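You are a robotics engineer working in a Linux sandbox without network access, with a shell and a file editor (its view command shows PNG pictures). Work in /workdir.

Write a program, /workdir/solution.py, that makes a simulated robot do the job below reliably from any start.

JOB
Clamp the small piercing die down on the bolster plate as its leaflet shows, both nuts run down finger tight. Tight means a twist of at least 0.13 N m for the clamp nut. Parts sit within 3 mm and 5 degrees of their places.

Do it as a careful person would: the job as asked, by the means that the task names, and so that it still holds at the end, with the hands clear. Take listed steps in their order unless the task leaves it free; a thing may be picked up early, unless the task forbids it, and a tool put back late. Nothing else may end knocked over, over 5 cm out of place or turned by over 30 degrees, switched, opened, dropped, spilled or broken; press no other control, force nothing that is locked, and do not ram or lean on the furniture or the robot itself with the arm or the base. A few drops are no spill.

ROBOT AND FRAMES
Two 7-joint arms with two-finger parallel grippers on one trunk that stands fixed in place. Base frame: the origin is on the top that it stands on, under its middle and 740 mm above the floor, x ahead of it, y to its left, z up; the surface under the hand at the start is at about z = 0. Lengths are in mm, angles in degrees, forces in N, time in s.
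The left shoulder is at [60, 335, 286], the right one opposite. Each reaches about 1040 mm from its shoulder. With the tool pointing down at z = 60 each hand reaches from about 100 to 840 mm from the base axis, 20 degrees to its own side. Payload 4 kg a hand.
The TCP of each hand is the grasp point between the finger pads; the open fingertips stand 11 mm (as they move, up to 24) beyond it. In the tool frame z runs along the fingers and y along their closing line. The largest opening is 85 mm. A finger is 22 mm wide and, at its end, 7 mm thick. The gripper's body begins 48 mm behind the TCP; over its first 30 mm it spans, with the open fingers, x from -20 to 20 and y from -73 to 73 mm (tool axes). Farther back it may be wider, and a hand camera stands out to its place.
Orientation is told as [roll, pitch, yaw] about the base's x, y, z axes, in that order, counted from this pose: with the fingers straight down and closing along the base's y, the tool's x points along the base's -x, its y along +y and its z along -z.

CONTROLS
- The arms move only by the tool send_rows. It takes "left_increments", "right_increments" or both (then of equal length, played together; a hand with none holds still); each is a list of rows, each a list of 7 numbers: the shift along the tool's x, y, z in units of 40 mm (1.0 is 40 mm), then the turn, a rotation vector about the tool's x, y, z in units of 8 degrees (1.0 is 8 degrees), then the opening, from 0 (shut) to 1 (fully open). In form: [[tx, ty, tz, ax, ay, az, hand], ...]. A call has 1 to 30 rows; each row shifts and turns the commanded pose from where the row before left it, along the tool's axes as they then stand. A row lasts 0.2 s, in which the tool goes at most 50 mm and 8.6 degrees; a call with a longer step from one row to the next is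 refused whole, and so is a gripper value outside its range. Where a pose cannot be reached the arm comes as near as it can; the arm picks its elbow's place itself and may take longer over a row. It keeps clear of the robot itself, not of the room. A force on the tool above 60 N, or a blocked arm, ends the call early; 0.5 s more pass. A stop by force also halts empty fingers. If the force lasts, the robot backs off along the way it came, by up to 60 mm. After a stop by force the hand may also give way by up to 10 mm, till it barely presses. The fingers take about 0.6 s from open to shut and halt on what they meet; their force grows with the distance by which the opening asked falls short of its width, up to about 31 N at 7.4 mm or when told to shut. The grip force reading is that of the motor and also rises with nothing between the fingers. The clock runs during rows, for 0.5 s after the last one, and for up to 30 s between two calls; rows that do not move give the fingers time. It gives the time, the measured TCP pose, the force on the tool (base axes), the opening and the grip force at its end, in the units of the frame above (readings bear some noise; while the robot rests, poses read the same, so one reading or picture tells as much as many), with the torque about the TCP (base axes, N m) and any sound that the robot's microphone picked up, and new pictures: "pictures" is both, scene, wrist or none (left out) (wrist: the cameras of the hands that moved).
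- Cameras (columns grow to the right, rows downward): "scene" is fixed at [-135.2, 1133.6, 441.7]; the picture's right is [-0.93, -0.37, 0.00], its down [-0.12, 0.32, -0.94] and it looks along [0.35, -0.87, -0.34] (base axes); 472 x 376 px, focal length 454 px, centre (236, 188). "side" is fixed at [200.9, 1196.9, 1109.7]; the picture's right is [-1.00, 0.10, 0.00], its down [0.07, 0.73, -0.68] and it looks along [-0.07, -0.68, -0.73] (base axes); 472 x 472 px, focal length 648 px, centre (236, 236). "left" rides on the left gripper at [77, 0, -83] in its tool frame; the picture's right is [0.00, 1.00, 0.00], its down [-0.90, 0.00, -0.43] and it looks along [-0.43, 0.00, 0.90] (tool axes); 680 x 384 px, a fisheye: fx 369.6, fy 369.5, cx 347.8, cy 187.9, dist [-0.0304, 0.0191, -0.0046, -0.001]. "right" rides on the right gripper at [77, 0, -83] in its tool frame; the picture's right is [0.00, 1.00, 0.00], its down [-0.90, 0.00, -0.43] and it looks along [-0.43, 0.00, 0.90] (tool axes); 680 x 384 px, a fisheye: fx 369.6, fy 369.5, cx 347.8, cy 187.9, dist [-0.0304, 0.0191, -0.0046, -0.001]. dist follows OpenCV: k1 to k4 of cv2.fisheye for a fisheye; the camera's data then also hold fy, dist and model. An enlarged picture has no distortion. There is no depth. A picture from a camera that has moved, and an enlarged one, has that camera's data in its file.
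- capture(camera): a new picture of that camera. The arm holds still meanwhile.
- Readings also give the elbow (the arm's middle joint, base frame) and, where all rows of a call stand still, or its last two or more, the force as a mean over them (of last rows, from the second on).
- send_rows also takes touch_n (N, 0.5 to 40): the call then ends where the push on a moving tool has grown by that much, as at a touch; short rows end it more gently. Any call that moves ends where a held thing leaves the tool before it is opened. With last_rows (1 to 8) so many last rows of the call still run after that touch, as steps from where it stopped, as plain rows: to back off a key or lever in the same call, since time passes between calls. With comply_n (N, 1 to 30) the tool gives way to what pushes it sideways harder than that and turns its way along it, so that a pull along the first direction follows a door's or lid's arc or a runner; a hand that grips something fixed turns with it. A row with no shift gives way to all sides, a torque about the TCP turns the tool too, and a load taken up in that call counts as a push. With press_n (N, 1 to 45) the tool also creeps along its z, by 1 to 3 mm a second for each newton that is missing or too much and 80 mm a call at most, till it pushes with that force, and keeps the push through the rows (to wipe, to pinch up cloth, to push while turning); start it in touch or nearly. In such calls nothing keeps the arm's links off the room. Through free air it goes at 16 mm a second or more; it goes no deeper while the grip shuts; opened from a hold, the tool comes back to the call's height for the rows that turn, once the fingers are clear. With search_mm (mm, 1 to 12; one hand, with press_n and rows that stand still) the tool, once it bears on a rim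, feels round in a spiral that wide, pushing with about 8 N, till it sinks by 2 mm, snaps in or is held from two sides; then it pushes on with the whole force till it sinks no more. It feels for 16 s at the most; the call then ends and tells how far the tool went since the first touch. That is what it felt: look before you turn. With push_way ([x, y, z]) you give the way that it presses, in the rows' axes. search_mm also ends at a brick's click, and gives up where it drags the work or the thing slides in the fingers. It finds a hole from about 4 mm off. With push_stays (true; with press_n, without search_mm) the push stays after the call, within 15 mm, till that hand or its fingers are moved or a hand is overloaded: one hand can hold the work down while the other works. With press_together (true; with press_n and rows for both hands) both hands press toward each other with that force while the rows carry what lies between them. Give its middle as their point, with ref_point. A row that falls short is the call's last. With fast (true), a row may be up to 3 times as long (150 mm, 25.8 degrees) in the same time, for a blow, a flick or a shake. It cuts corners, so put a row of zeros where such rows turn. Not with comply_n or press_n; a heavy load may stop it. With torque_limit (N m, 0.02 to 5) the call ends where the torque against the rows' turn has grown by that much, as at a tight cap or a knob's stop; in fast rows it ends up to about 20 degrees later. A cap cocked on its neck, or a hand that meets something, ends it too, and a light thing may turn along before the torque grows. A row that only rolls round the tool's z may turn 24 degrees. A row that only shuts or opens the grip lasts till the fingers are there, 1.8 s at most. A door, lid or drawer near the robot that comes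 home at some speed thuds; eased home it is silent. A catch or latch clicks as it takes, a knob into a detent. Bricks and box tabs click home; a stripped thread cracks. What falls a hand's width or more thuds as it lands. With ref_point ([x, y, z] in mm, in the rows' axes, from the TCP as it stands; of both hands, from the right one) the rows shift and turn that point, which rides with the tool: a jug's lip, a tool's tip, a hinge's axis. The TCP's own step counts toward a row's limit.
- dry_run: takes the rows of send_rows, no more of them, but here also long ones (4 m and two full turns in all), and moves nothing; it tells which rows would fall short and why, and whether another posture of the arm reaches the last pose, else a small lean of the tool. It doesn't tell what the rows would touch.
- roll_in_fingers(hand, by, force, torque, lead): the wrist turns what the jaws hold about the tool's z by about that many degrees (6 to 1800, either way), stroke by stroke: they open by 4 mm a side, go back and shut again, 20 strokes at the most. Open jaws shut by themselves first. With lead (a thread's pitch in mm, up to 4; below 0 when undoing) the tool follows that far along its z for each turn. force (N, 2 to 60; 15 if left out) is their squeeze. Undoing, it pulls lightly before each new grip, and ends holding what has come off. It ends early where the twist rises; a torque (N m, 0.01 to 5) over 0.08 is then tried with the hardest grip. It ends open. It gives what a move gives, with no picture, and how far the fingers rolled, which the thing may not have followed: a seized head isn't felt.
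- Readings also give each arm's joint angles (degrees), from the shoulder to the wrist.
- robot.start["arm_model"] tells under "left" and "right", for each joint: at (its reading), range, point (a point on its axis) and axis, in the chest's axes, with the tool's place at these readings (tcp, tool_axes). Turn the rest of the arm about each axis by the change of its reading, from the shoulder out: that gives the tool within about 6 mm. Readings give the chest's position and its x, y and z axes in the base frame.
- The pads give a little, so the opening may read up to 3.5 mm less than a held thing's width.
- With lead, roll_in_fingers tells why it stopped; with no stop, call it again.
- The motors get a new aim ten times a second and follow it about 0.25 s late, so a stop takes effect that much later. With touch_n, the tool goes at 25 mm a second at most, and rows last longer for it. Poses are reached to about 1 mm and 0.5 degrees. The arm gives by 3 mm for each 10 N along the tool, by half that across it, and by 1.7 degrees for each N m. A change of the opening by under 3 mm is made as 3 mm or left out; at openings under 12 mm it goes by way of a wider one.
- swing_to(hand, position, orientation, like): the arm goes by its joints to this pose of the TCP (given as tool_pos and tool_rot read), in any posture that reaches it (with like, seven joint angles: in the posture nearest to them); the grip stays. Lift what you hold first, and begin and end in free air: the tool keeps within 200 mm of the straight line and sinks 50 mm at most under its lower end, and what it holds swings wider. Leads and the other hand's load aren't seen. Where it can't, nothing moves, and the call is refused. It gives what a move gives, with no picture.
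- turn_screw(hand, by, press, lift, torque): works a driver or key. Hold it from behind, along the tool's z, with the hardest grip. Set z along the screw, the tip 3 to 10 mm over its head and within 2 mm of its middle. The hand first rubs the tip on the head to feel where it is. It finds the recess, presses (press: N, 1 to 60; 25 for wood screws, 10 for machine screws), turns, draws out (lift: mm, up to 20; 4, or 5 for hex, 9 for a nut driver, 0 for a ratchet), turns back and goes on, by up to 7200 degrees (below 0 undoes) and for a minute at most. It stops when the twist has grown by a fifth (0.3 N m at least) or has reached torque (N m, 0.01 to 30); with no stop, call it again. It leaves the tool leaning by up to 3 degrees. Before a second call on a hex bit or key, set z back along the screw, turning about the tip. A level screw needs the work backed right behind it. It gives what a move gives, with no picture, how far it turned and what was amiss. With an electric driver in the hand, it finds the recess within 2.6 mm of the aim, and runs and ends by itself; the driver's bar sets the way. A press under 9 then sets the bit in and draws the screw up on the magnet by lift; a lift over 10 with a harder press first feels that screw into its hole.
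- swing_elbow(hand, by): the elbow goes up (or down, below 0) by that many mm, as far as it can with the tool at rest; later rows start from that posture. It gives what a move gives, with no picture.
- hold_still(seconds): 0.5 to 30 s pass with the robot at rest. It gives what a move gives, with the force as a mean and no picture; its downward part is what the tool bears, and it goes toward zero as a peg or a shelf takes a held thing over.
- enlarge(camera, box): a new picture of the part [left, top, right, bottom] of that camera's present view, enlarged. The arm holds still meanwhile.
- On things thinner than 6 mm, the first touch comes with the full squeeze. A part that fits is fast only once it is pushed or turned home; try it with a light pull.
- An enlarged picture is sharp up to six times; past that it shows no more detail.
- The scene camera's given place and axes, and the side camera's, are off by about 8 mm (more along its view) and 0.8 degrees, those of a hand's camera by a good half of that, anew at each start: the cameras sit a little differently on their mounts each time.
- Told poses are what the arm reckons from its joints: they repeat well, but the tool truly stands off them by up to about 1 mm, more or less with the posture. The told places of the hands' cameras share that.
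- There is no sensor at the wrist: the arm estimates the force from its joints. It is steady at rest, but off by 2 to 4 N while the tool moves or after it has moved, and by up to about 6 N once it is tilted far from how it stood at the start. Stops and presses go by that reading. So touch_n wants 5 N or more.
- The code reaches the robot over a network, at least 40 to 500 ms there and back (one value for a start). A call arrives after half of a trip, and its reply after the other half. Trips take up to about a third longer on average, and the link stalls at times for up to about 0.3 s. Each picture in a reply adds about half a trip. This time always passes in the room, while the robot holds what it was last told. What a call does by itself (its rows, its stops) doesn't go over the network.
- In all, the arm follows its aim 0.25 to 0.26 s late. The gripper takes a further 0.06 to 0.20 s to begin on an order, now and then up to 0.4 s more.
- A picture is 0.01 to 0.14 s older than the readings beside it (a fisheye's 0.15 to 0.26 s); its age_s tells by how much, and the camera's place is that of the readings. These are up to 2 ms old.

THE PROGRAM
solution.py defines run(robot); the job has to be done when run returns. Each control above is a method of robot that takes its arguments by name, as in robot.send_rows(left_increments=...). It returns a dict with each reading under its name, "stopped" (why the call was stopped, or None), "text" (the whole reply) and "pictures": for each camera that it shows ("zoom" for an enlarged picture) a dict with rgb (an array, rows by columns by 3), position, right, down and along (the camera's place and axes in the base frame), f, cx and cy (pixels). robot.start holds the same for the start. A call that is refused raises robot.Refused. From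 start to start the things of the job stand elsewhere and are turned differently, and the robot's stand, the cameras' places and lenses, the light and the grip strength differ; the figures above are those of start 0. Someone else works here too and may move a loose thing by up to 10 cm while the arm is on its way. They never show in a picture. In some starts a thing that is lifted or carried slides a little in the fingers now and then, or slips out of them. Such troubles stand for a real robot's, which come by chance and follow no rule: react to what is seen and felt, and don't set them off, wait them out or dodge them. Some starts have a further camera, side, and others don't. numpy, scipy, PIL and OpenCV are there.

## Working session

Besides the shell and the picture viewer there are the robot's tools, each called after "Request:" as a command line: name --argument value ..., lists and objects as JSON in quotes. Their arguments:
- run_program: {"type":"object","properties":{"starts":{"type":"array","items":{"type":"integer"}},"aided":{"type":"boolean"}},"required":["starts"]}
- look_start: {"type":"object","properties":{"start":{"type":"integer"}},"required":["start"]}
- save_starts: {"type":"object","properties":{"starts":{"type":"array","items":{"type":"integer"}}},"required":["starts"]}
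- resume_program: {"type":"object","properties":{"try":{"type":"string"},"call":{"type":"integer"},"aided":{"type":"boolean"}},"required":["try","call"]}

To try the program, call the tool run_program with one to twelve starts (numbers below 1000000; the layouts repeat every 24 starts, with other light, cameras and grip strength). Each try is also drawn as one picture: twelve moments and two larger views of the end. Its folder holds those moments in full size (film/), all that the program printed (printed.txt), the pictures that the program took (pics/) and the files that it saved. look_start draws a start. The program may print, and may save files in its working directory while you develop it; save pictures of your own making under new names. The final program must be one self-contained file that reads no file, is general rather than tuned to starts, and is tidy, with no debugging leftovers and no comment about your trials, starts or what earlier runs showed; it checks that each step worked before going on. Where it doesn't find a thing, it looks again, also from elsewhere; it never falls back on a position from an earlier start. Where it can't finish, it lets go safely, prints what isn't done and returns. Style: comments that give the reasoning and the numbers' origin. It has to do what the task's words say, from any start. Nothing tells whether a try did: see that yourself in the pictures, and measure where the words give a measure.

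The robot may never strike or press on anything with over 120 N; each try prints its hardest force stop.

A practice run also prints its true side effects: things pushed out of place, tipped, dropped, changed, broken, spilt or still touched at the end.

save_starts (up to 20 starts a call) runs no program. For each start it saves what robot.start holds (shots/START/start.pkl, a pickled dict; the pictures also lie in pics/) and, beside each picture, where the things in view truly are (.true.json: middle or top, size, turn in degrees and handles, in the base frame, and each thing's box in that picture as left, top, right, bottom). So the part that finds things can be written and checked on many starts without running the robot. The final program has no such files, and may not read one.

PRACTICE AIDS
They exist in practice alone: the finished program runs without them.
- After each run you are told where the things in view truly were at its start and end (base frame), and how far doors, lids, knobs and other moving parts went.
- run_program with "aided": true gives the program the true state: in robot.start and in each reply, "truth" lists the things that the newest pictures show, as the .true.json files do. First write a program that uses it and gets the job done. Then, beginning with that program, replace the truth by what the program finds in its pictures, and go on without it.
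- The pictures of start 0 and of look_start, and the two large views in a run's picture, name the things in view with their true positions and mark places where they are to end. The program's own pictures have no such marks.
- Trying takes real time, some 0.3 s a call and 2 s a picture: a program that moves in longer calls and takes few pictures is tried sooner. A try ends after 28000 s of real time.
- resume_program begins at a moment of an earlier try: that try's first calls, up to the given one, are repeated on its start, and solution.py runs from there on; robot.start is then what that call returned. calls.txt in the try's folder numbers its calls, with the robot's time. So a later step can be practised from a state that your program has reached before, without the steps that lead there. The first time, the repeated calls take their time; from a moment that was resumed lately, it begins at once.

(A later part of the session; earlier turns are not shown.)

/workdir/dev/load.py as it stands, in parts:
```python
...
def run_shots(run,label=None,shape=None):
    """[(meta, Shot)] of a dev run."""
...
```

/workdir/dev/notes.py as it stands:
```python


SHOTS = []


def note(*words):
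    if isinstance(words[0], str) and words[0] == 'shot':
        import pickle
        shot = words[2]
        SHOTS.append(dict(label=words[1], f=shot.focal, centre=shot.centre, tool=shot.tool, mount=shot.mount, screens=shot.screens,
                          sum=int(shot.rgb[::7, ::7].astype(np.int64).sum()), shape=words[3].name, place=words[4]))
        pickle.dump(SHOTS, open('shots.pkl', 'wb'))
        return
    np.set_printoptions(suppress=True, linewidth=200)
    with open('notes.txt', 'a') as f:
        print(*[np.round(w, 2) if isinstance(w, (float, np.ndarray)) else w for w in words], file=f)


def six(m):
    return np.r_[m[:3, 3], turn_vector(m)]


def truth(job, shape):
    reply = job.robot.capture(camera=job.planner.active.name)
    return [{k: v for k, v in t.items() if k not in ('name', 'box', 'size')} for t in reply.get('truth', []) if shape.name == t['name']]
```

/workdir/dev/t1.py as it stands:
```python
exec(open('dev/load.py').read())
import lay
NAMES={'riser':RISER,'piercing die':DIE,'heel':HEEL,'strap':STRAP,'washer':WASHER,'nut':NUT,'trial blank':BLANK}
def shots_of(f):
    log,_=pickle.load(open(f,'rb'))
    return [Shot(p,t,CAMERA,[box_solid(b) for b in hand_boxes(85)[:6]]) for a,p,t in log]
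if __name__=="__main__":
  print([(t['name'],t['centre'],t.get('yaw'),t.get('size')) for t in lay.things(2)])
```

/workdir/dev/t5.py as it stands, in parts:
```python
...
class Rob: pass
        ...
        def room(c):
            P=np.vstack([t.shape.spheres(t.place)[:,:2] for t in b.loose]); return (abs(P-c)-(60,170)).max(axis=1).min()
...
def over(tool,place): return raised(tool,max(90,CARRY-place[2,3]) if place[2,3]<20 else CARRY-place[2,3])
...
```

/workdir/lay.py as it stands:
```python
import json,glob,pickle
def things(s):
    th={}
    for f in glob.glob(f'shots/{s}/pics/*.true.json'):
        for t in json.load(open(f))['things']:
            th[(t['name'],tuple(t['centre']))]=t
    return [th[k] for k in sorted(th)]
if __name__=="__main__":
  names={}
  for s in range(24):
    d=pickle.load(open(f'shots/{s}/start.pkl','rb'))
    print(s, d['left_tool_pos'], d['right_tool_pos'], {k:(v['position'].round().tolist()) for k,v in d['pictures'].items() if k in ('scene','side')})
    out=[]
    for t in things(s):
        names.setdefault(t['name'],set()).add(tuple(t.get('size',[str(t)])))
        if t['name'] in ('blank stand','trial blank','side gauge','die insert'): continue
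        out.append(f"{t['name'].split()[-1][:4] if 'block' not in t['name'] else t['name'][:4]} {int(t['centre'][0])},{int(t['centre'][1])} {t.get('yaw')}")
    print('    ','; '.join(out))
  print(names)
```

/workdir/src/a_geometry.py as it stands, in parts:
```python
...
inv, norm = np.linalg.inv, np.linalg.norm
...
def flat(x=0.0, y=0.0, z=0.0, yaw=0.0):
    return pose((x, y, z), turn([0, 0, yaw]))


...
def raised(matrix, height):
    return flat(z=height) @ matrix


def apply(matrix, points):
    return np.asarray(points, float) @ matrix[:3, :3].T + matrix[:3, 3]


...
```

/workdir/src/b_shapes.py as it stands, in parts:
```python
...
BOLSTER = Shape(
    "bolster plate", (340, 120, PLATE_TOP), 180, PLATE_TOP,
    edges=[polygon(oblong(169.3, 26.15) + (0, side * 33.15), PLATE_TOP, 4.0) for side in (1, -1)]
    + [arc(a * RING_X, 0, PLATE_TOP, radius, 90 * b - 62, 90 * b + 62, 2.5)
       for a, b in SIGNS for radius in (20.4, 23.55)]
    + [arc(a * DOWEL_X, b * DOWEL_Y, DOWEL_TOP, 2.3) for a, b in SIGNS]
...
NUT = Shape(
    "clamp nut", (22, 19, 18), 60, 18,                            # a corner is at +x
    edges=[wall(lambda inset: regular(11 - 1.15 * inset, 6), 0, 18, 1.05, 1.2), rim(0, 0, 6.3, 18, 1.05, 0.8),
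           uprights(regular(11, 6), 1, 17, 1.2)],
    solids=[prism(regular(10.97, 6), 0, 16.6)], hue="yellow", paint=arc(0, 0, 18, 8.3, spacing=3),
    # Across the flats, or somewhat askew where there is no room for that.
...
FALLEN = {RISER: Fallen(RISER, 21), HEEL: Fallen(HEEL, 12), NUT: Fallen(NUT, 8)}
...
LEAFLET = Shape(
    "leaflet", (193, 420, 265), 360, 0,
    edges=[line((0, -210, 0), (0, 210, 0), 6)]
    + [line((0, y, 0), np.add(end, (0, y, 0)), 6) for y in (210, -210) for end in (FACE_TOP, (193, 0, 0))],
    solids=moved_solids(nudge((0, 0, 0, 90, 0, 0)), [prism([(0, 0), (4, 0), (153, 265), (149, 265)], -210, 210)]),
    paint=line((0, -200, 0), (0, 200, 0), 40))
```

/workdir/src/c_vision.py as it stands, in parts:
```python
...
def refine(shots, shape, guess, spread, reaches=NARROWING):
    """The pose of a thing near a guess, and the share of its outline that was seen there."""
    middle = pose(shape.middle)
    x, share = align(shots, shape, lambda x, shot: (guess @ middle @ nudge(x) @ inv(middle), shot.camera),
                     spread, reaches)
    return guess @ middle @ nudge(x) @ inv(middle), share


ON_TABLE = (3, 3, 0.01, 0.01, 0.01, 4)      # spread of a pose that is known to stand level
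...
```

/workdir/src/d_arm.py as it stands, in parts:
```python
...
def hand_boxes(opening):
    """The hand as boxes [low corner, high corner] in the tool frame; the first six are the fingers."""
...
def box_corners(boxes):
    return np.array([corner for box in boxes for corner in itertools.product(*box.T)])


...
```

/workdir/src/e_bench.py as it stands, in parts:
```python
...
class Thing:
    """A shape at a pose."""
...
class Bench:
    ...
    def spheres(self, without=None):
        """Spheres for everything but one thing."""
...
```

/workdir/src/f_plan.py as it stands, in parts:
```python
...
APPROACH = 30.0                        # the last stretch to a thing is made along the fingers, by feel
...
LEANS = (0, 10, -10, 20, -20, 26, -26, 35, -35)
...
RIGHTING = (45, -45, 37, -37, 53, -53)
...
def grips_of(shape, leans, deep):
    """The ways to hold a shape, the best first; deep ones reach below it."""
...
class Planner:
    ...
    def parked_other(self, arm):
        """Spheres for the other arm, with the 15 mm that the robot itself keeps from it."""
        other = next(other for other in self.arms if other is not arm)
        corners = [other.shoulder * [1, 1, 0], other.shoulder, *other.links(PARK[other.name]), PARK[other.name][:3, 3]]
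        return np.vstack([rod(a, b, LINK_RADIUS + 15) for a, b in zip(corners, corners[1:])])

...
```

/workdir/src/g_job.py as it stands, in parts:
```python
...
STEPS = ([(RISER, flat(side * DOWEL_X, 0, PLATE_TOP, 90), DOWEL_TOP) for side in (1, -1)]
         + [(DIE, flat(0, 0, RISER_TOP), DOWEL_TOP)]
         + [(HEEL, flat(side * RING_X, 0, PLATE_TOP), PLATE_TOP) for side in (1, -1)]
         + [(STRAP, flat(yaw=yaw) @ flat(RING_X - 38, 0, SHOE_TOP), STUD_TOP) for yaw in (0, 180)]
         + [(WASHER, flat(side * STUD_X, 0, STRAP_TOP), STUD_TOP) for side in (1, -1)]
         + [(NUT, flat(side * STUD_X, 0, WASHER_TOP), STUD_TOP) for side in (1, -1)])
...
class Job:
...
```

View /tmp/a.png

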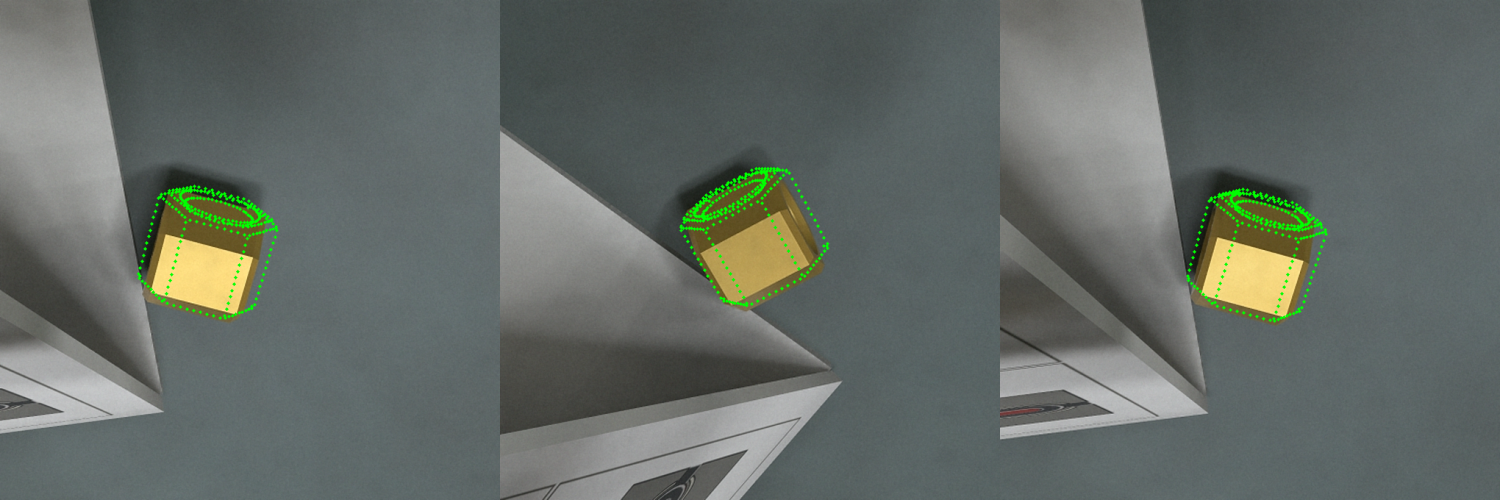

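```bash
cd /workdir && cat dev/t5.py | head -40; cat > dev/t23.py <<'E'
import sys
exec(open('dev/load.py').read())
import lay
class R: pass
r=R(); r.start=pickle.load(open('shots/3/start.pkl','rb'))
job=Job(r); b=job.bench
t=[t for t in lay.things(3) if t['name']=='clamping leaflet'][0]
b.bolster=Thing(BOLSTER,flat(346,170,0,90)); b.leaflet=flat(t['centre'][0],t['centre'][1],0,t['yaw']+90)@flat(-95,-1.5)
b.mounted=[Thing(s[0],b.bolster.place@s[1]) for s in STEPS[:10]]
m,s=run_shots('032_start3')[0]
pl,sh=max((refine([s],FALLEN[NUT],flat(510,77,0,y),ON_TABLE) for y in (-19,)),key=lambda f:f[1]); print(six(pl),sh, apply(inv(b.leaflet),pl[:3,3]))
lf,sh=refine([s],LEAFLET,b.leaflet,(3,3,.01,.01,.01,.01),(6,4,3,2,1)); print(six(inv(b.leaflet)@lf),sh)
th=Thing(FALLEN[NUT],pl); b.loose=[th]
P=job.planner; sp=b.spheres(without=th)
for arm in job.arms:
    ar=np.vstack([sp,P.parked_other(arm)])
    for g in grips_of(th.shape,RIGHTING,False)+grips_of(th.shape,LEANS,False):
        tool=pl@g.pose; boxes=hand_boxes(g.opening)
        gaps=[P.room(arm,there,boxes,ar)[0] for there in (tool, tool @ flat(z=-APPROACH), raised(tool, 30), raised(tool, 60), g.over(pl))]
        body=apply(tool, box_corners(boxes[6:]))[:,2].min()
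        if min(gaps)>-6 and body>5: print(arm.name,g.lean,g.width,round(g.cost,1),round(g.depth,1),round(g.drop,1),tool[:3,3],tool[:3,2],np.round(gaps,1),round(body))
E
python3 dev/t23.py
```

```text
exec(open('dev/t1.py').read().split('if __name__')[0])
class Rob: pass
SEATS_=[(RISER,flat(36,0,24,90)),(RISER,flat(-36,0,24,90)),(DIE,flat(0,0,50)),(HEEL,flat(140,0,24)),(HEEL,flat(-140,0,24)),(STRAP,flat(102,0,62)),(STRAP,flat(-102,0,62,180)),(WASHER,flat(82,0,74)),(WASHER,flat(-82,0,74)),(NUT,flat(82,0,80)),(NUT,flat(-82,0,80))]
def world(s):
    rob=Rob(); rob.start=pickle.load(open(f'shots/{s}/start.pkl','rb')); arms=[Arm(rob,n) for n in ('left','right')]
    T=lay.things(s); b=Bench()
    for t in T:
        for n,sh in NAMES.items():
            if n in t['name'] and 'rest' not in t['name'] and sh is not BLANK:
                b.loose.append(Thing(sh,flat(*t['centre'][:2],12 if sh is WASHER else 0,t['yaw']-(90 if sh is RISER else 30 if sh is NUT else 0))))
        if t['name']=='clamping leaflet': b.leaflet=flat(*t['centre'][:2],0,t['yaw']+90)@flat(-96.5)
    bl=[t['centre'] for t in T if t['name']=='blank stand']
    if bl: c=(bl[0][0],bl[0][1]+475)
    else:
        def room(c):
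            P=np.vstack([t.shape.spheres(t.place)[:,:2] for t in b.loose]); return (abs(P-c)-(60,170)).max(axis=1).min()
        c=max([(346,220),(296,170),(346,170),(296,220)],key=room)
    b.bolster=Thing(BOLSTER,flat(*c,0,90)); b.others=[Thing(BLANK,flat(c[0]-15,c[1]-475,0,90))]
    w=[t.place[:3,3] for t in b.loose if t.shape is WASHER]
    if len(w)==2: d=w[1]-w[0]; b.others.append(Thing(REST,flat(*np.mean(w,0)[:2],0,np.degrees(np.arctan2(d[1],d[0])))))
    return arms,b
def over(tool,place): return raised(tool,max(90,CARRY-place[2,3]) if place[2,3]<20 else CARRY-place[2,3])
if __name__=="__main__":
  for s in map(int,sys.argv[1:]):
    arms,b=world(s); P=Planner(b,arms); out=[]; t0=time.time()
    for a in arms: a.aim=PARK[a.name]
    def go(a,g,w):
        a.reply=dict(a.reply); a.reply[a.name+'_width']=w; a.opening=w
        try: n=len(P.route(a,g))
        except Trouble as e: out.append(f'NOROUTE {a.aim[:3,3].round()}->{g[:3,3].round()}')
        a.aim=g
    for shape,seat in SEATS_:
        tg=alike(shape,b.bolster.place@seat)
        cand=[t for t in b.loose if t.shape is shape]
        if not cand: out.append('missing'); continue
        plans=[(P.transfer(t,tg,(0,) if shape is NUT else LEANS),t) for t in cand]; (cost,arm,grip,target),thing=min(plans,key=lambda p:p[0][0])
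        for k in range(2):
            stage=arm is None
            if stage:
                cost,arm,grip,target=P.by_way_of_bench(thing,tg,(0,) if shape is NUT else LEANS)
[509.04  77.78   0.    -0.     0.   -18.47] 0.9081632653061225 [  28.5  -219.77    0.  ]
[ 0.  0.  0.  0.  0. -0.] 0.0
left 45 22.0 1.5 1.4 3.9 [504.6   64.49  26.96] [ 0.22  0.67 -0.71] [-5.  11.7  1.4  2.  55.2] 35
left -45 22.0 1.5 1.4 3.9 [504.6   64.49  26.96] [ 0.22  0.67 -0.71] [-5.  11.7  1.4  2.  55.2] 15
left 45 22.0 1.7 1.4 6.6 [505.46  67.05  26.96] [ 0.22  0.67 -0.71] [-5.   9.2  0.1  0.7 52.6] 35
left -45 22.0 1.7 1.4 6.6 [505.46  67.05  26.96] [ 0.22  0.67 -0.71] [-5.   9.2  0.1  0.7 52.6] 15
left 53 22.0 1.9 -0.1 4.5 [504.41  63.92  25.34] [ 0.25  0.76 -0.6 ] [-5.  13.7  0.7  1.5 60.5] 28
left 45 22.0 2.1 1.4 1.2 [503.75  61.93  26.96] [ 0.22  0.67 -0.71] [-5.  14.3  3.   4.  57.7] 35
left -45 22.0 2.1 1.4 1.2 [503.75  61.93  26.96] [ 0.22  0.67 -0.71] [-5.  14.3  3.   4.  57.7] 15
left 37 22.0 2.2 2.7 5.6 [505.64  67.59  28.09] [ 0.19  0.57 -0.8 ] [-5.   7.4  0.6  1.9 47. ] 41
left -37 22.0 2.2 2.7 5.6 [505.64  67.59  28.09] [ 0.19  0.57 -0.8 ] [-5.   7.4  0.6  1.9 47. ] 34
left 53 22.0 2.4 -0.1 1.8 [503.55  61.35  25.34] [ 0.25  0.76 -0.6 ] [-5.  16.3  2.3  3.4 63. ] 28
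left 37 22.0 2.7 2.7 2.9 [504.78  65.03  28.09] [ 0.19  0.57 -0.8 ] [-5.   9.8  1.8  3.5 49.5] 41
left -37 22.0 2.7 2.7 2.9 [504.78  65.03  28.09] [ 0.19  0.57 -0.8 ] [-5.   9.8  1.8  3.5 49.5] 34
left 45 22.0 3.2 1.4 0.0 [502.89  59.37  26.96] [ 0.22  0.67 -0.71] [-5.  16.9  4.5  6.3 60.3] 35
left -45 22.0 3.2 1.4 0.0 [502.89  59.37  26.96] [ 0.22  0.67 -0.71] [-5.  16.9  4.5  6.3 60.3] 15
left 37 22.0 3.3 2.7 0.0 [503.92  62.47  28.09] [ 0.19  0.57 -0.8 ] [-5.  12.3  3.1  5.5 52.1] 41
left -37 22.0 3.3 2.7 0.0 [503.92  62.47  28.09] [ 0.19  0.57 -0.8 ] [-5.  12.3  3.1  5.5 52.1] 34
left 53 22.0 3.3 -0.1 0.0 [502.7   58.79  25.34] [ 0.25  0.76 -0.6 ] [-5.  19.   4.2  5.7 65.6] 28
left 45 22.0 4.5 1.4 0.0 [502.03  56.81  26.96] [ 0.22  0.67 -0.71] [-5.  19.5  5.5  8.7 62.9] 35
left -45 22.0 4.5 1.4 0.0 [502.03  56.81  26.96] [ 0.22  0.67 -0.71] [-5.  19.5  5.5  8.7 62.9] 15
left 37 22.0 4.7 2.7 0.0 [503.07  59.91  28.09] [ 0.19  0.57 -0.8 ] [-5.  14.9  4.3  7.7 54.6] 41
left -37 22.0 4.7 2.7 0.0 [503.07  59.91  28.09] [ 0.19  0.57 -0.8 ] [-5.  14.9  4.3  7.7 54.6] 34
left 53 22.0 4.7 -0.1 0.0 [501.84  56.23  25.34] [ 0.25  0.76 -0.6 ] [-5.  21.6  6.   8.1 68.2] 28
left 53 22.0 6.0 -0.1 0.0 [500.99  53.67  25.34] [ 0.25  0.76 -0.6 ] [-3.1 24.1  7.4 10.7 70.7] 28
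left 0 22.0 0.0 8.8 0.0 [509.04  77.78  26.51] [-0. -0. -1.] [-5.  -5.  -5.  -1.7 11.1] 58
left 0 22.0 0.0 8.8 0.0 [509.04  77.78  26.51] [-0. -0. -1.] [-5.  -5.  -5.  -1.7 11.1] 58
left 0 18.0 0.0 8.8 0.0 [509.04  77.78  26.68] [-0. -0. -1.] [-5.  -5.  -5.  -5.  15.7] 58
left 0 22.0 0.5 8.8 0.0 [508.18  75.22  26.51] [-0. -0. -1.] [-5.  -5.  -5.   0.1 13.6] 58
left 0 22.0 0.5 8.8 0.0 [509.9   80.34  26.51] [-0. -0. -1.] [-5.  -5.  -5.  -4.4  8.5] 58
left 0 22.0 0.5 8.8 0.0 [509.9   80.34  26.51] [-0. -0. -1.] [-5.  -5.  -5.  -4.4  8.5] 58
left 0 22.0 0.5 8.8 0.0 [508.18  75.22  26.51] [-0. -0. -1.] [-5.  -4.9 -4.9  0.1 13.6] 58
left 0 18.0 0.7 8.8 0.0 [505.91  78.83  26.68] [-0. -0. -1.] [-5.  -5.  -5.  -5.  18.1] 58
left 0 18.0 0.7 8.8 0.0 [512.17  76.74  26.68] [-0. -0. -1.] [-5.  -5.  -5.  -5.  13.2] 58
left 10 22.0 1.0 6.9 0.0 [508.05  74.81  28.04] [ 0.06  0.16 -0.98] [-5.  -0.8 -2.1  2.7 12.7] 56
left -10 22.0 1.0 6.9 0.0 [510.03  80.76  28.04] [-0.06 -0.16 -0.98] [-5.  -5.  -5.  -5.   4.1] 56
left 10 22.0 1.0 6.9 0.0 [510.03  80.76  28.04] [-0.06 -0.16 -0.98] [-5.  -5.  -5.  -5.   4.1] 56
left -10 22.0 1.0 6.9 0.0 [508.05  74.81  28.04] [ 0.06  0.16 -0.98] [-5.  -0.8 -2.1  2.7 12.7] 56
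left 10 18.0 1.0 6.9 0.0 [506.04  78.78  28.21] [ 0.16 -0.06 -0.98] [-5.  -5.  -5.  -5.  17.2] 56
left -10 18.0 1.0 6.9 0.0 [512.04  76.78  28.21] [-0.16  0.06 -0.98] [-5.  -5.  -5.  -5.   4.2] 56
left 0 22.0 1.1 8.8 0.0 [507.33  72.66  26.51] [-0. -0. -1.] [-5.  -5.  -5.   2.4 16.3] 58
left 0 22.0 1.1 8.8 0.0 [510.75  82.9   26.51] [-0. -0. -1.] [-5.  -5.  -5.  -5.   6.1] 58
left 0 22.0 1.1 8.8 0.0 [510.75  82.9   26.51] [-0. -0. -1.] [-5.  -5.  -5.  -5.   6.1] 58
left 0 22.0 1.1 8.8 0.0 [507.33  72.66  26.51] [-0. -0. -1.] [-5.  -2.2 -2.2  2.4 16.3] 58
left 0 18.0 1.3 8.8 0.0 [502.78  79.87  26.68] [-0. -0. -1.] [-5.  -5.  -5.  -5.  20.7] 58
left 0 18.0 1.3 8.8 0.0 [515.3   75.69  26.68] [-0. -0. -1.] [-5.  -5.  -5.  -5.  10.6] 58
left 10 22.0 1.5 6.9 0.0 [507.19  72.25  28.04] [ 0.06  0.16 -0.98] [-5.  -0.5 -0.8  4.8 14.8] 56
left -10 22.0 1.5 6.9 0.0 [509.18  78.2   28.04] [-0.06 -0.16 -0.98] [-5.  -5.  -5.  -5.   6.8] 56
left 10 22.0 1.5 6.9 0.0 [508.9   77.37  28.04] [ 0.06  0.16 -0.98] [-5.  -0.8 -4.2  0.9 10.8] 56
left -10 22.0 1.5 6.9 0.0 [510.89  83.32  28.04] [-0.06 -0.16 -0.98] [-5.  -5.  -5.  -5.   1.6] 56
left 10 22.0 1.5 6.9 0.0 [510.89  83.32  28.04] [-0.06 -0.16 -0.98] [-5.  -5.  -5.  -5.   1.6] 56
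left -10 22.0 1.5 6.9 0.0 [508.9   77.37  28.04] [ 0.06  0.16 -0.98] [-5.  -0.8 -4.2  0.9 10.8] 56
left 10 22.0 1.5 6.9 0.0 [509.18  78.2   28.04] [-0.06 -0.16 -0.98] [-5.  -5.  -5.  -5.   6.8] 56
left -10 22.0 1.5 6.9 0.0 [507.19  72.25  28.04] [ 0.06  0.16 -0.98] [-5.  -0.5 -0.8  4.8 14.8] 56
left 10 18.0 1.7 6.9 0.0 [502.91  79.83  28.21] [ 0.16 -0.06 -0.98] [-5.  -5.  -5.  -4.8 19.3] 56
left -10 18.0 1.7 6.9 0.0 [508.91  77.82  28.21] [-0.16  0.06 -0.98] [-5.  -5.  -5.  -5.   4.8] 56
left 10 18.0 1.7 6.9 0.0 [509.17  77.74  28.21] [ 0.16 -0.06 -0.98] [-5.  -5.  -5.  -5.  14.6] 56
left -10 18.0 1.7 6.9 0.0 [515.17  75.73  28.21] [-0.16  0.06 -0.98] [-5.  -5.  -5.  -5.   4.6] 56
left 20 22.0 2.0 5.3 0.0 [506.91  71.39  28.76] [ 0.11  0.32 -0.94] [-5.   1.3 -0.4  3.3 14.2] 52
left -20 22.0 2.0 5.3 0.0 [511.17  84.17  28.76] [-0.11 -0.32 -0.94] [-5.  -5.  -5.  -5.  -4.8] 52
left 20 22.0 2.0 5.3 0.0 [511.17  84.17  28.76] [-0.11 -0.32 -0.94] [-5.  -5.  -5.  -5.  -4.8] 52
left -20 22.0 2.0 5.3 0.0 [506.91  71.39  28.76] [ 0.11  0.32 -0.94] [-5.   1.3 -0.4  3.3 14.2] 52
left 10 22.0 2.1 6.9 0.0 [506.34  69.68  28.04] [ 0.06  0.16 -0.98] [-5.   1.  -0.8  7.2 17.1] 56
left -10 22.0 2.1 6.9 0.0 [508.32  75.63  28.04] [-0.06 -0.16 -0.98] [-5.  -5.  -5.  -4.   9.4] 56
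left 10 22.0 2.1 6.9 0.0 [509.76  79.93  28.04] [ 0.06  0.16 -0.98] [-5.  -2.4 -4.7 -1.1  9. ] 56
left -10 22.0 2.1 6.9 0.0 [511.74  85.88  28.04] [-0.06 -0.16 -0.98] [-5.  -5.  -5.  -5.  -0.8] 56
left 10 22.0 2.1 6.9 0.0 [511.74  85.88  28.04] [-0.06 -0.16 -0.98] [-5.  -5.  -5.  -5.  -0.8] 56
left -10 22.0 2.1 6.9 0.0 [509.76  79.93  28.04] [ 0.06  0.16 -0.98] [-5.  -2.4 -4.7 -1.1  9. ] 56
left 10 22.0 2.1 6.9 0.0 [508.32  75.63  28.04] [-0.06 -0.16 -0.98] [-5.  -5.  -5.  -4.   9.4] 56
left -10 22.0 2.1 6.9 0.0 [506.34  69.68  28.04] [ 0.06  0.16 -0.98] [-5.   1.  -0.8  7.2 17.1] 56
left 10 18.0 2.3 6.9 0.0 [499.78  80.88  28.21] [ 0.16 -0.06 -0.98] [-5.  -5.  -5.  -4.2 21.7] 56
left -10 18.0 2.3 6.9 0.0 [505.78  78.87  28.21] [-0.16  0.06 -0.98] [-5.  -5.  -5.  -5.   6.3] 56
left 10 18.0 2.3 6.9 0.0 [512.3   76.69  28.21] [ 0.16 -0.06 -0.98] [-5.  -5.  -5.  -5.  11.5] 56
left -10 18.0 2.3 6.9 0.0 [518.3   74.69  28.21] [-0.16  0.06 -0.98] [-5.  -5.  -5.  -5.   5.1] 56
left 20 22.0 2.5 5.3 0.0 [506.05  68.83  28.76] [ 0.11  0.32 -0.94] [-5.   3.2  0.1  5.5 16.1] 52
left -20 22.0 2.5 5.3 0.0 [510.32  81.61  28.76] [-0.11 -0.32 -0.94] [-5.  -5.  -5.  -5.  -4.7] 52
left 20 22.0 2.5 5.3 0.0 [507.76  73.95  28.76] [ 0.11  0.32 -0.94] [-5.   0.1 -0.8  1.5 12.4] 52
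left -20 22.0 2.5 5.3 0.0 [512.03  86.73  28.76] [-0.11 -0.32 -0.94] [-5.  -5.  -5.  -5.  -4.1] 52
left 20 22.0 2.5 5.3 0.0 [512.03  86.73  28.76] [-0.11 -0.32 -0.94] [-5.  -5.  -5.  -5.  -4.1] 52
left -20 22.0 2.5 5.3 0.0 [507.76  73.95  28.76] [ 0.11  0.32 -0.94] [-5.   0.1 -0.8  1.5 12.4] 52
left 20 22.0 2.5 5.3 0.0 [510.32  81.61  28.76] [-0.11 -0.32 -0.94] [-5.  -5.  -5.  -5.  -4.7] 52
left -20 22.0 2.5 5.3 0.0 [506.05  68.83  28.76] [ 0.11  0.32 -0.94] [-5.   3.2  0.1  5.5 16.1] 52
left 26 22.0 2.6 4.4 0.0 [506.17  69.2   28.8 ] [ 0.14  0.42 -0.9 ] [-5.   4.   0.3  3.5 15.5] 49
left -26 22.0 2.6 4.4 0.0 [511.91  86.36  28.8 ] [-0.14 -0.42 -0.9 ] [-5.6 -5.6 -5.  -5.  -5. ] 49
left 26 22.0 2.6 4.4 0.0 [511.91  86.36  28.8 ] [-0.14 -0.42 -0.9 ] [-5.6 -5.6 -5.  -5.  -5. ] 49
left -26 22.0 2.6 4.4 0.0 [506.17  69.2   28.8 ] [ 0.14  0.42 -0.9 ] [-5.   4.   0.3  3.5 15.5] 49
left 20 22.0 3.1 5.3 0.0 [505.19  66.27  28.76] [ 0.11  0.32 -0.94] [-5.   5.5  0.7  6.9 18.3] 52
left -20 22.0 3.1 5.3 0.0 [509.46  79.05  28.76] [-0.11 -0.32 -0.94] [-5.  -5.  -5.  -5.  -2.2] 52
left 20 22.0 3.1 5.3 0.0 [508.62  76.51  28.76] [ 0.11  0.32 -0.94] [-5.  -0.4 -1.8  0.3 10.8] 52
left -20 22.0 3.1 5.3 0.0 [512.89  89.29  28.76] [-0.11 -0.32 -0.94] [-5.  -5.  -5.  -5.  -4.2] 52
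left 20 22.0 3.1 5.3 0.0 [512.89  89.29  28.76] [-0.11 -0.32 -0.94] [-5.  -5.  -5.  -5.  -4.2] 52
left -20 22.0 3.1 5.3 0.0 [508.62  76.51  28.76] [ 0.11  0.32 -0.94] [-5.  -0.4 -1.8  0.3 10.8] 52
left 20 22.0 3.1 5.3 0.0 [509.46  79.05  28.76] [-0.11 -0.32 -0.94] [-5.  -5.  -5.  -5.  -2.2] 52
left -20 22.0 3.1 5.3 0.0 [505.19  66.27  28.76] [ 0.11  0.32 -0.94] [-5.   5.5  0.7  6.9 18.3] 52
left 26 22.0 3.1 4.4 0.0 [505.32  66.64  28.8 ] [ 0.14  0.42 -0.9 ] [-5.   6.3  1.1  5.6 17.4] 49
left -26 22.0 3.1 4.4 0.0 [511.05  83.8   28.8 ] [-0.14 -0.42 -0.9 ] [-5.  -5.  -5.  -5.  -4.8] 49
left 26 22.0 3.1 4.4 0.0 [507.03  71.76  28.8 ] [ 0.14  0.42 -0.9 ] [-5.   2.  -0.3  1.7 13.8] 49
left -26 22.0 3.1 4.4 0.0 [507.03  71.76  28.8 ] [ 0.14  0.42 -0.9 ] [-5.   2.  -0.3  1.7 13.8] 49
left 26 22.0 3.1 4.4 0.0 [511.05  83.8   28.8 ] [-0.14 -0.42 -0.9 ] [-5.  -5.  -5.  -5.  -4.8] 49
left -26 22.0 3.1 4.4 0.0 [505.32  66.64  28.8 ] [ 0.14  0.42 -0.9 ] [-5.   6.3  1.1  5.6 17.4] 49
left 35 22.0 3.5 3.0 0.0 [505.04  65.8   28.29] [ 0.18  0.54 -0.82] [-5.   8.7  1.5  3.6 18. ] 43
left -35 22.0 3.5 3.0 0.0 [505.04  65.8   28.29] [ 0.18  0.54 -0.82] [-5.   8.7  1.5  3.6 18. ] 39
left 26 22.0 3.7 4.4 0.0 [504.46  64.08  28.8 ] [ 0.14  0.42 -0.9 ] [-5.   8.7  2.   7.1 19.5] 49
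left -26 22.0 3.7 4.4 0.0 [510.2   81.24  28.8 ] [-0.14 -0.42 -0.9 ] [-5.  -5.  -5.  -5.  -4.8] 49
left 26 22.0 3.7 4.4 0.0 [507.88  74.32  28.8 ] [ 0.14  0.42 -0.9 ] [-5.   0.7 -0.7  0.4 12.3] 49
left -26 22.0 3.7 4.4 0.0 [507.88  74.32  28.8 ] [ 0.14  0.42 -0.9 ] [-5.   0.7 -0.7  0.4 12.3] 49
left 26 22.0 3.7 4.4 0.0 [510.2   81.24  28.8 ] [-0.14 -0.42 -0.9 ] [-5.  -5.  -5.  -5.  -4.8] 49
left -26 22.0 3.7 4.4 0.0 [504.46  64.08  28.8 ] [ 0.14  0.42 -0.9 ] [-5.   8.7  2.   7.1 19.5] 49
left 35 22.0 4.0 3.0 0.0 [504.18  63.24  28.29] [ 0.18  0.54 -0.82] [-5.  11.2  2.7  5.4 19.8] 43
left 35 22.0 4.0 3.0 0.0 [505.89  68.36  28.29] [ 0.18  0.54 -0.82] [-5.   6.3  0.4  1.9 16.2] 43
left -35 22.0 4.0 3.0 0.0 [505.89  68.36  28.29] [ 0.18  0.54 -0.82] [-5.   6.3  0.4  1.9 16.2] 39
left -35 22.0 4.0 3.0 0.0 [504.18  63.24  28.29] [ 0.18  0.54 -0.82] [-5.  11.2  2.7  5.4 19.8] 39
left 35 22.0 4.6 3.0 0.0 [503.33  60.68  28.29] [ 0.18  0.54 -0.82] [-5.  13.7  4.1  7.6 21.8] 43
left 35 22.0 4.6 3.0 0.0 [506.75  70.92  28.29] [ 0.18  0.54 -0.82] [-5.   4.1 -0.4  0.6 14.5] 43
left -35 22.0 4.6 3.0 0.0 [506.75  70.92  28.29] [ 0.18  0.54 -0.82] [-5.   4.1 -0.4  0.6 14.5] 39
left -35 22.0 4.6 3.0 0.0 [503.33  60.68  28.29] [ 0.18  0.54 -0.82] [-5.  13.7  4.1  7.6 21.8] 39
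right 0 22.0 0.0 8.8 0.0 [509.04  77.78  26.51] [-0. -0. -1.] [-5.  -5.  -5.  -1.7 11.1] 58
right 0 22.0 0.0 8.8 0.0 [509.04  77.78  26.51] [-0. -0. -1.] [-5.  -5.  -5.  -1.7 11.1] 58
right 0 18.0 0.0 8.8 0.0 [509.04  77.78  26.68] [-0. -0. -1.] [-5.  -5.  -5.  -5.  15.7] 58
right 0 18.0 0.0 8.8 0.0 [509.04  77.78  26.68] [-0. -0. -1.] [-5.  -5.  -5.  -5.  15.7] 58
right 0 22.0 0.5 8.8 0.0 [508.18  75.22  26.51] [-0. -0. -1.] [-5.  -5.  -5.   0.1 13.6] 58
right 0 22.0 0.5 8.8 0.0 [509.9   80.34  26.51] [-0. -0. -1.] [-5.  -5.  -5.  -4.4  8.5] 58
right 0 22.0 0.5 8.8 0.0 [509.9   80.34  26.51] [-0. -0. -1.] [-5.  -5.  -5.  -4.4  8.5] 58
right 0 22.0 0.5 8.8 0.0 [508.18  75.22  26.51] [-0. -0. -1.] [-5.  -4.9 -4.9  0.1 13.6] 58
right 0 18.0 0.7 8.8 0.0 [512.17  76.74  26.68] [-0. -0. -1.] [-5.  -5.  -5.  -5.  13.2] 58
right 0 18.0 0.7 8.8 0.0 [505.91  78.83  26.68] [-0. -0. -1.] [-5.  -5.  -5.  -5.  18.1] 58
right 0 18.0 0.7 8.8 0.0 [505.91  78.83  26.68] [-0. -0. -1.] [-5.  -5.  -5.  -5.  18.1] 58
right 0 18.0 0.7 8.8 0.0 [512.17  76.74  26.68] [-0. -0. -1.] [-5.  -5.  -5.  -5.  13.2] 58
right 10 22.0 1.0 6.9 0.0 [508.05  74.81  28.04] [ 0.06  0.16 -0.98] [-5.  -0.8 -2.1  2.7 12.7] 56
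right -10 22.0 1.0 6.9 0.0 [510.03  80.76  28.04] [-0.06 -0.16 -0.98] [-5.  -5.  -5.  -5.   4.1] 56
right 10 22.0 1.0 6.9 0.0 [510.03  80.76  28.04] [-0.06 -0.16 -0.98] [-5.  -5.  -5.  -5.   4.1] 56
right -10 22.0 1.0 6.9 0.0 [508.05  74.81  28.04] [ 0.06  0.16 -0.98] [-5.  -0.8 -2.1  2.7 12.7] 56
right 10 18.0 1.0 6.9 0.0 [512.04  76.78  28.21] [-0.16  0.06 -0.98] [-5.  -5.  -5.  -5.  14.8] 56
right -10 18.0 1.0 6.9 0.0 [506.04  78.78  28.21] [ 0.16 -0.06 -0.98] [-5.  -5.  -5.  -5.  17.2] 56
right 10 18.0 1.0 6.9 0.0 [506.04  78.78  28.21] [ 0.16 -0.06 -0.98] [-5.  -5.  -5.  -5.  17.2] 56
right -10 18.0 1.0 6.9 0.0 [512.04  76.78  28.21] [-0.16  0.06 -0.98] [-5.  -5.  -5.  -5.   4.2] 56
right 0 22.0 1.1 8.8 0.0 [507.33  72.66  26.51] [-0. -0. -1.] [-5.  -5.  -5.   2.4 16.3] 58
right 0 22.0 1.1 8.8 0.0 [510.75  82.9   26.51] [-0. -0. -1.] [-5.  -5.  -5.  -5.   6.1] 58
right 0 22.0 1.1 8.8 0.0 [510.75  82.9   26.51] [-0. -0. -1.] [-5.  -5.  -5.  -5.   6.1] 58
right 0 22.0 1.1 8.8 0.0 [507.33  72.66  26.51] [-0. -0. -1.] [-5.  -2.2 -2.2  2.4 16.3] 58
right 0 18.0 1.3 8.8 0.0 [515.3   75.69  26.68] [-0. -0. -1.] [-5.  -5.  -5.  -5.  10.6] 58
right 0 18.0 1.3 8.8 0.0 [502.78  79.87  26.68] [-0. -0. -1.] [-5.  -5.  -5.  -5.  20.7] 58
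right 0 18.0 1.3 8.8 0.0 [502.78  79.87  26.68] [-0. -0. -1.] [-5.  -5.  -5.  -5.  20.7] 58
right 0 18.0 1.3 8.8 0.0 [515.3   75.69  26.68] [-0. -0. -1.] [-5.  -5.  -5.  -5.  10.6] 58
right 10 22.0 1.5 6.9 0.0 [507.19  72.25  28.04] [ 0.06  0.16 -0.98] [-5.  -0.5 -0.8  4.8 14.8] 56
right -10 22.0 1.5 6.9 0.0 [509.18  78.2   28.04] [-0.06 -0.16 -0.98] [-5.  -5.  -5.  -5.   6.8] 56
right 10 22.0 1.5 6.9 0.0 [508.9   77.37  28.04] [ 0.06  0.16 -0.98] [-5.  -0.8 -4.2  0.9 10.8] 56
right -10 22.0 1.5 6.9 0.0 [510.89  83.32  28.04] [-0.06 -0.16 -0.98] [-5.  -5.  -5.  -5.   1.6] 56
right 10 22.0 1.5 6.9 0.0 [510.89  83.32  28.04] [-0.06 -0.16 -0.98] [-5.  -5.  -5.  -5.   1.6] 56
right -10 22.0 1.5 6.9 0.0 [508.9   77.37  28.04] [ 0.06  0.16 -0.98] [-5.  -0.8 -4.2  0.9 10.8] 56
right 10 22.0 1.5 6.9 0.0 [509.18  78.2   28.04] [-0.06 -0.16 -0.98] [-5.  -5.  -5.  -5.   6.8] 56
right -10 22.0 1.5 6.9 0.0 [507.19  72.25  28.04] [ 0.06  0.16 -0.98] [-5.  -0.5 -0.8  4.8 14.8] 56
right 10 18.0 1.7 6.9 0.0 [515.17  75.73  28.21] [-0.16  0.06 -0.98] [-5.  -5.  -5.  -5.  12.2] 56
right -10 18.0 1.7 6.9 0.0 [509.17  77.74  28.21] [ 0.16 -0.06 -0.98] [-5.  -5.  -5.  -5.  14.6] 56
right 10 18.0 1.7 6.9 0.0 [508.91  77.82  28.21] [-0.16  0.06 -0.98] [-5.  -5.  -5.  -5.  17.4] 56
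right -10 18.0 1.7 6.9 0.0 [502.91  79.83  28.21] [ 0.16 -0.06 -0.98] [-5.  -5.  -5.  -4.8 19.3] 56
right 10 18.0 1.7 6.9 0.0 [502.91  79.83  28.21] [ 0.16 -0.06 -0.98] [-5.  -5.  -5.  -4.8 19.3] 56
right -10 18.0 1.7 6.9 0.0 [508.91  77.82  28.21] [-0.16  0.06 -0.98] [-5.  -5.  -5.  -5.   4.8] 56
right 10 18.0 1.7 6.9 0.0 [509.17  77.74  28.21] [ 0.16 -0.06 -0.98] [-5.  -5.  -5.  -5.  14.6] 56
right -10 18.0 1.7 6.9 0.0 [515.17  75.73  28.21] [-0.16  0.06 -0.98] [-5.  -5.  -5.  -5.   4.6] 56
right 20 22.0 2.0 5.3 0.0 [506.91  71.39  28.76] [ 0.11  0.32 -0.94] [-5.   1.3 -0.4  3.3 14.2] 52
right -20 22.0 2.0 5.3 0.0 [506.91  71.39  28.76] [ 0.11  0.32 -0.94] [-5.   1.3 -0.4  3.3 14.2] 52
right -20 18.0 2.0 5.3 0.0 [502.59  79.94  28.93] [ 0.32 -0.11 -0.94] [-5.  -5.  -5.  -5.  18.8] 52
right 20 18.0 2.0 5.3 0.0 [502.59  79.94  28.93] [ 0.32 -0.11 -0.94] [-5.  -5.  -5.  -5.  18.8] 52
right 10 22.0 2.1 6.9 0.0 [506.34  69.68  28.04] [ 0.06  0.16 -0.98] [-5.   1.  -0.8  7.2 17.1] 56
right -10 22.0 2.1 6.9 0.0 [508.32  75.63  28.04] [-0.06 -0.16 -0.98] [-5.  -5.  -5.  -4.   9.4] 56
right 10 22.0 2.1 6.9 0.0 [509.76  79.93  28.04] [ 0.06  0.16 -0.98] [-5.  -2.4 -4.7 -1.1  9. ] 56
right -10 22.0 2.1 6.9 0.0 [511.74  85.88  28.04] [-0.06 -0.16 -0.98] [-5.  -5.  -5.  -5.  -0.8] 56
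right 10 22.0 2.1 6.9 0.0 [511.74  85.88  28.04] [-0.06 -0.16 -0.98] [-5.  -5.  -5.  -5.  -0.8] 56
right -10 22.0 2.1 6.9 0.0 [509.76  79.93  28.04] [ 0.06  0.16 -0.98] [-5.  -2.4 -4.7 -1.1  9. ] 56
right 10 22.0 2.1 6.9 0.0 [508.32  75.63  28.04] [-0.06 -0.16 -0.98] [-5.  -5.  -5.  -4.   9.4] 56
right -10 22.0 2.1 6.9 0.0 [506.34  69.68  28.04] [ 0.06  0.16 -0.98] [-5.   1.  -0.8  7.2 17.1] 56
right 10 18.0 2.3 6.9 0.0 [518.3   74.69  28.21] [-0.16  0.06 -0.98] [-5.  -5.  -5.  -5.   9.9] 56
right -10 18.0 2.3 6.9 0.0 [512.3   76.69  28.21] [ 0.16 -0.06 -0.98] [-5.  -5.  -5.  -5.  11.5] 56
right 10 18.0 2.3 6.9 0.0 [505.78  78.87  28.21] [-0.16  0.06 -0.98] [-5.  -5.  -5.  -5.  19.8] 56
right -10 18.0 2.3 6.9 0.0 [499.78  80.88  28.21] [ 0.16 -0.06 -0.98] [-5.  -5.  -5.  -4.2 21.7] 56
right 10 18.0 2.3 6.9 0.0 [499.78  80.88  28.21] [ 0.16 -0.06 -0.98] [-5.  -5.  -5.  -4.2 21.7] 56
right -10 18.0 2.3 6.9 0.0 [505.78  78.87  28.21] [-0.16  0.06 -0.98] [-5.  -5.  -5.  -5.   6.3] 56
right 10 18.0 2.3 6.9 0.0 [512.3   76.69  28.21] [ 0.16 -0.06 -0.98] [-5.  -5.  -5.  -5.  11.5] 56
right -10 18.0 2.3 6.9 0.0 [518.3   74.69  28.21] [-0.16  0.06 -0.98] [-5.  -5.  -5.  -5.   5.1] 56
right 20 22.0 2.5 5.3 0.0 [506.05  68.83  28.76] [ 0.11  0.32 -0.94] [-5.   3.2  0.1  5.5 16.1] 52
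right -20 22.0 2.5 5.3 0.0 [510.32  81.61  28.76] [-0.11 -0.32 -0.94] [-5.  -5.  -5.  -5.  -4.7] 52
right 20 22.0 2.5 5.3 0.0 [507.76  73.95  28.76] [ 0.11  0.32 -0.94] [-5.   0.1 -0.8  1.5 12.4] 52
right -20 22.0 2.5 5.3 0.0 [507.76  73.95  28.76] [ 0.11  0.32 -0.94] [-5.   0.1 -0.8  1.5 12.4] 52
right 20 22.0 2.5 5.3 0.0 [510.32  81.61  28.76] [-0.11 -0.32 -0.94] [-5.  -5.  -5.  -5.  -4.7] 52
right -20 22.0 2.5 5.3 0.0 [506.05  68.83  28.76] [ 0.11  0.32 -0.94] [-5.   3.2  0.1  5.5 16.1] 52
right 26 22.0 2.6 4.4 0.0 [506.17  69.2   28.8 ] [ 0.14  0.42 -0.9 ] [-5.   4.   0.3  3.5 15.5] 49
right -26 22.0 2.6 4.4 0.0 [506.17  69.2   28.8 ] [ 0.14  0.42 -0.9 ] [-5.   4.   0.3  3.5 15.5] 49
right -26 18.0 2.6 4.4 0.0 [500.39  80.67  28.96] [ 0.42 -0.14 -0.9 ] [-5.  -5.  -5.  -5.  19.9] 48
right 26 18.0 2.6 4.4 0.0 [500.39  80.67  28.96] [ 0.42 -0.14 -0.9 ] [-5.  -5.  -5.  -5.  19.9] 48
right -20 18.0 2.7 5.3 0.0 [505.72  78.89  28.93] [ 0.32 -0.11 -0.94] [-5.  -5.  -5.  -5.  15.9] 52
right -20 18.0 2.7 5.3 0.0 [499.46  80.98  28.93] [ 0.32 -0.11 -0.94] [-5.  -5.  -5.  -4.4 21.3] 52
right 20 18.0 2.7 5.3 0.0 [499.46  80.98  28.93] [ 0.32 -0.11 -0.94] [-5.  -5.  -5.  -4.4 21.3] 52
right 20 18.0 2.7 5.3 0.0 [505.72  78.89  28.93] [ 0.32 -0.11 -0.94] [-5.  -5.  -5.  -5.  15.9] 52
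right 20 22.0 3.1 5.3 0.0 [505.19  66.27  28.76] [ 0.11  0.32 -0.94] [-5.   5.5  0.7  6.9 18.3] 52
right -20 22.0 3.1 5.3 0.0 [509.46  79.05  28.76] [-0.11 -0.32 -0.94] [-5.  -5.  -5.  -5.  -2.2] 52
right 20 22.0 3.1 5.3 0.0 [508.62  76.51  28.76] [ 0.11  0.32 -0.94] [-5.  -0.4 -1.8  0.3 10.8] 52
right -20 22.0 3.1 5.3 0.0 [508.62  76.51  28.76] [ 0.11  0.32 -0.94] [-5.  -0.4 -1.8  0.3 10.8] 52
right 20 22.0 3.1 5.3 0.0 [509.46  79.05  28.76] [-0.11 -0.32 -0.94] [-5.  -5.  -5.  -5.  -2.2] 52
right -20 22.0 3.1 5.3 0.0 [505.19  66.27  28.76] [ 0.11  0.32 -0.94] [-5.   5.5  0.7  6.9 18.3] 52
right 26 22.0 3.1 4.4 0.0 [505.32  66.64  28.8 ] [ 0.14  0.42 -0.9 ] [-5.   6.3  1.1  5.6 17.4] 49
right 26 22.0 3.1 4.4 0.0 [507.03  71.76  28.8 ] [ 0.14  0.42 -0.9 ] [-5.   2.  -0.3  1.7 13.8] 49
right -26 22.0 3.1 4.4 0.0 [507.03  71.76  28.8 ] [ 0.14  0.42 -0.9 ] [-5.   2.  -0.3  1.7 13.8] 49
right -26 22.0 3.1 4.4 0.0 [505.32  66.64  28.8 ] [ 0.14  0.42 -0.9 ] [-5.   6.3  1.1  5.6 17.4] 49
right -26 18.0 3.3 4.4 0.0 [503.52  79.63  28.96] [ 0.42 -0.14 -0.9 ] [-5.  -5.  -5.  -5.  17.2] 48
right -26 18.0 3.3 4.4 0.0 [497.26  81.72  28.96] [ 0.42 -0.14 -0.9 ] [-5.  -5.  -5.  -4.4 22.4] 48
right 26 18.0 3.3 4.4 0.0 [497.26  81.72  28.96] [ 0.42 -0.14 -0.9 ] [-5.  -5.  -5.  -4.4 22.4] 48
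right 26 18.0 3.3 4.4 0.0 [503.52  79.63  28.96] [ 0.42 -0.14 -0.9 ] [-5.  -5.  -5.  -5.  17.2] 48
right -20 18.0 3.3 5.3 0.0 [508.85  77.84  28.93] [ 0.32 -0.11 -0.94] [-5. -5. -5. -5. 13.] 52
right -20 18.0 3.3 5.3 0.0 [496.33  82.03  28.93] [ 0.32 -0.11 -0.94] [-5.  -5.  -5.  -3.9 23.8] 52
right 20 18.0 3.3 5.3 0.0 [496.33  82.03  28.93] [ 0.32 -0.11 -0.94] [-5.  -5.  -5.  -3.9 23.8] 52
right 20 18.0 3.3 5.3 0.0 [508.85  77.84  28.93] [ 0.32 -0.11 -0.94] [-5. -5. -5. -5. 13.] 52
right -35 18.0 3.5 3.0 0.0 [496.96  81.82  28.44] [ 0.54 -0.18 -0.82] [-5.9 -5.  -5.  -5.  22.2] 39
right 35 18.0 3.5 3.0 0.0 [496.96  81.82  28.44] [ 0.54 -0.18 -0.82] [-5.  -5.  -5.  -5.  22.2] 43
right 26 22.0 3.7 4.4 0.0 [504.46  64.08  28.8 ] [ 0.14  0.42 -0.9 ] [-5.   8.7  2.   7.1 19.5] 49
right 26 22.0 3.7 4.4 0.0 [507.88  74.32  28.8 ] [ 0.14  0.42 -0.9 ] [-5.   0.7 -0.7  0.4 12.3] 49
right -26 22.0 3.7 4.4 0.0 [507.88  74.32  28.8 ] [ 0.14  0.42 -0.9 ] [-5.   0.7 -0.7  0.4 12.3] 49
right -26 22.0 3.7 4.4 0.0 [504.46  64.08  28.8 ] [ 0.14  0.42 -0.9 ] [-5.   8.7  2.   7.1 19.5] 49
right -26 18.0 3.9 4.4 0.0 [506.65  78.58  28.96] [ 0.42 -0.14 -0.9 ] [-5.  -5.  -5.  -5.  14.5] 48
right -26 18.0 3.9 4.4 0.0 [494.13  82.76  28.96] [ 0.42 -0.14 -0.9 ] [-5.  -5.  -5.  -3.9 25.1] 48
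right 26 18.0 3.9 4.4 0.0 [494.13  82.76  28.96] [ 0.42 -0.14 -0.9 ] [-5.  -5.  -5.  -3.9 25.1] 48
right 26 18.0 3.9 4.4 0.0 [506.65  78.58  28.96] [ 0.42 -0.14 -0.9 ] [-5.  -5.  -5.  -5.  14.5] 48
right -35 18.0 4.2 3.0 0.0 [500.09  80.77  28.44] [ 0.54 -0.18 -0.82] [-5.  -5.  -5.  -5.  19.7] 39
right -35 18.0 4.2 3.0 0.0 [493.83  82.86  28.44] [ 0.54 -0.18 -0.82] [-5.  -5.  -5.  -3.8 24.6] 39
right 35 18.0 4.2 3.0 0.0 [493.83  82.86  28.44] [ 0.54 -0.18 -0.82] [-5.  -5.  -5.  -3.8 24.6] 43
right 35 18.0 4.2 3.0 0.0 [500.09  80.77  28.44] [ 0.54 -0.18 -0.82] [-5.  -5.  -5.  -5.  19.7] 43
right -35 18.0 4.8 3.0 0.0 [503.22  79.73  28.44] [ 0.54 -0.18 -0.82] [-5.  -5.  -5.  -5.  17.1] 39
right -35 18.0 4.8 3.0 0.0 [490.7   83.91  28.44] [ 0.54 -0.18 -0.82] [-5.  -3.4 -5.  -2.3 27.2] 39
right 35 18.0 4.8 3.0 0.0 [490.7   83.91  28.44] [ 0.54 -0.18 -0.82] [-5.  -3.4 -5.  -2.3 27.2] 43
right 35 18.0 4.8 3.0 0.0 [503.22  79.73  28.44] [ 0.54 -0.18 -0.82] [-5.  -5.  -5.  -5.  17.1] 43
```

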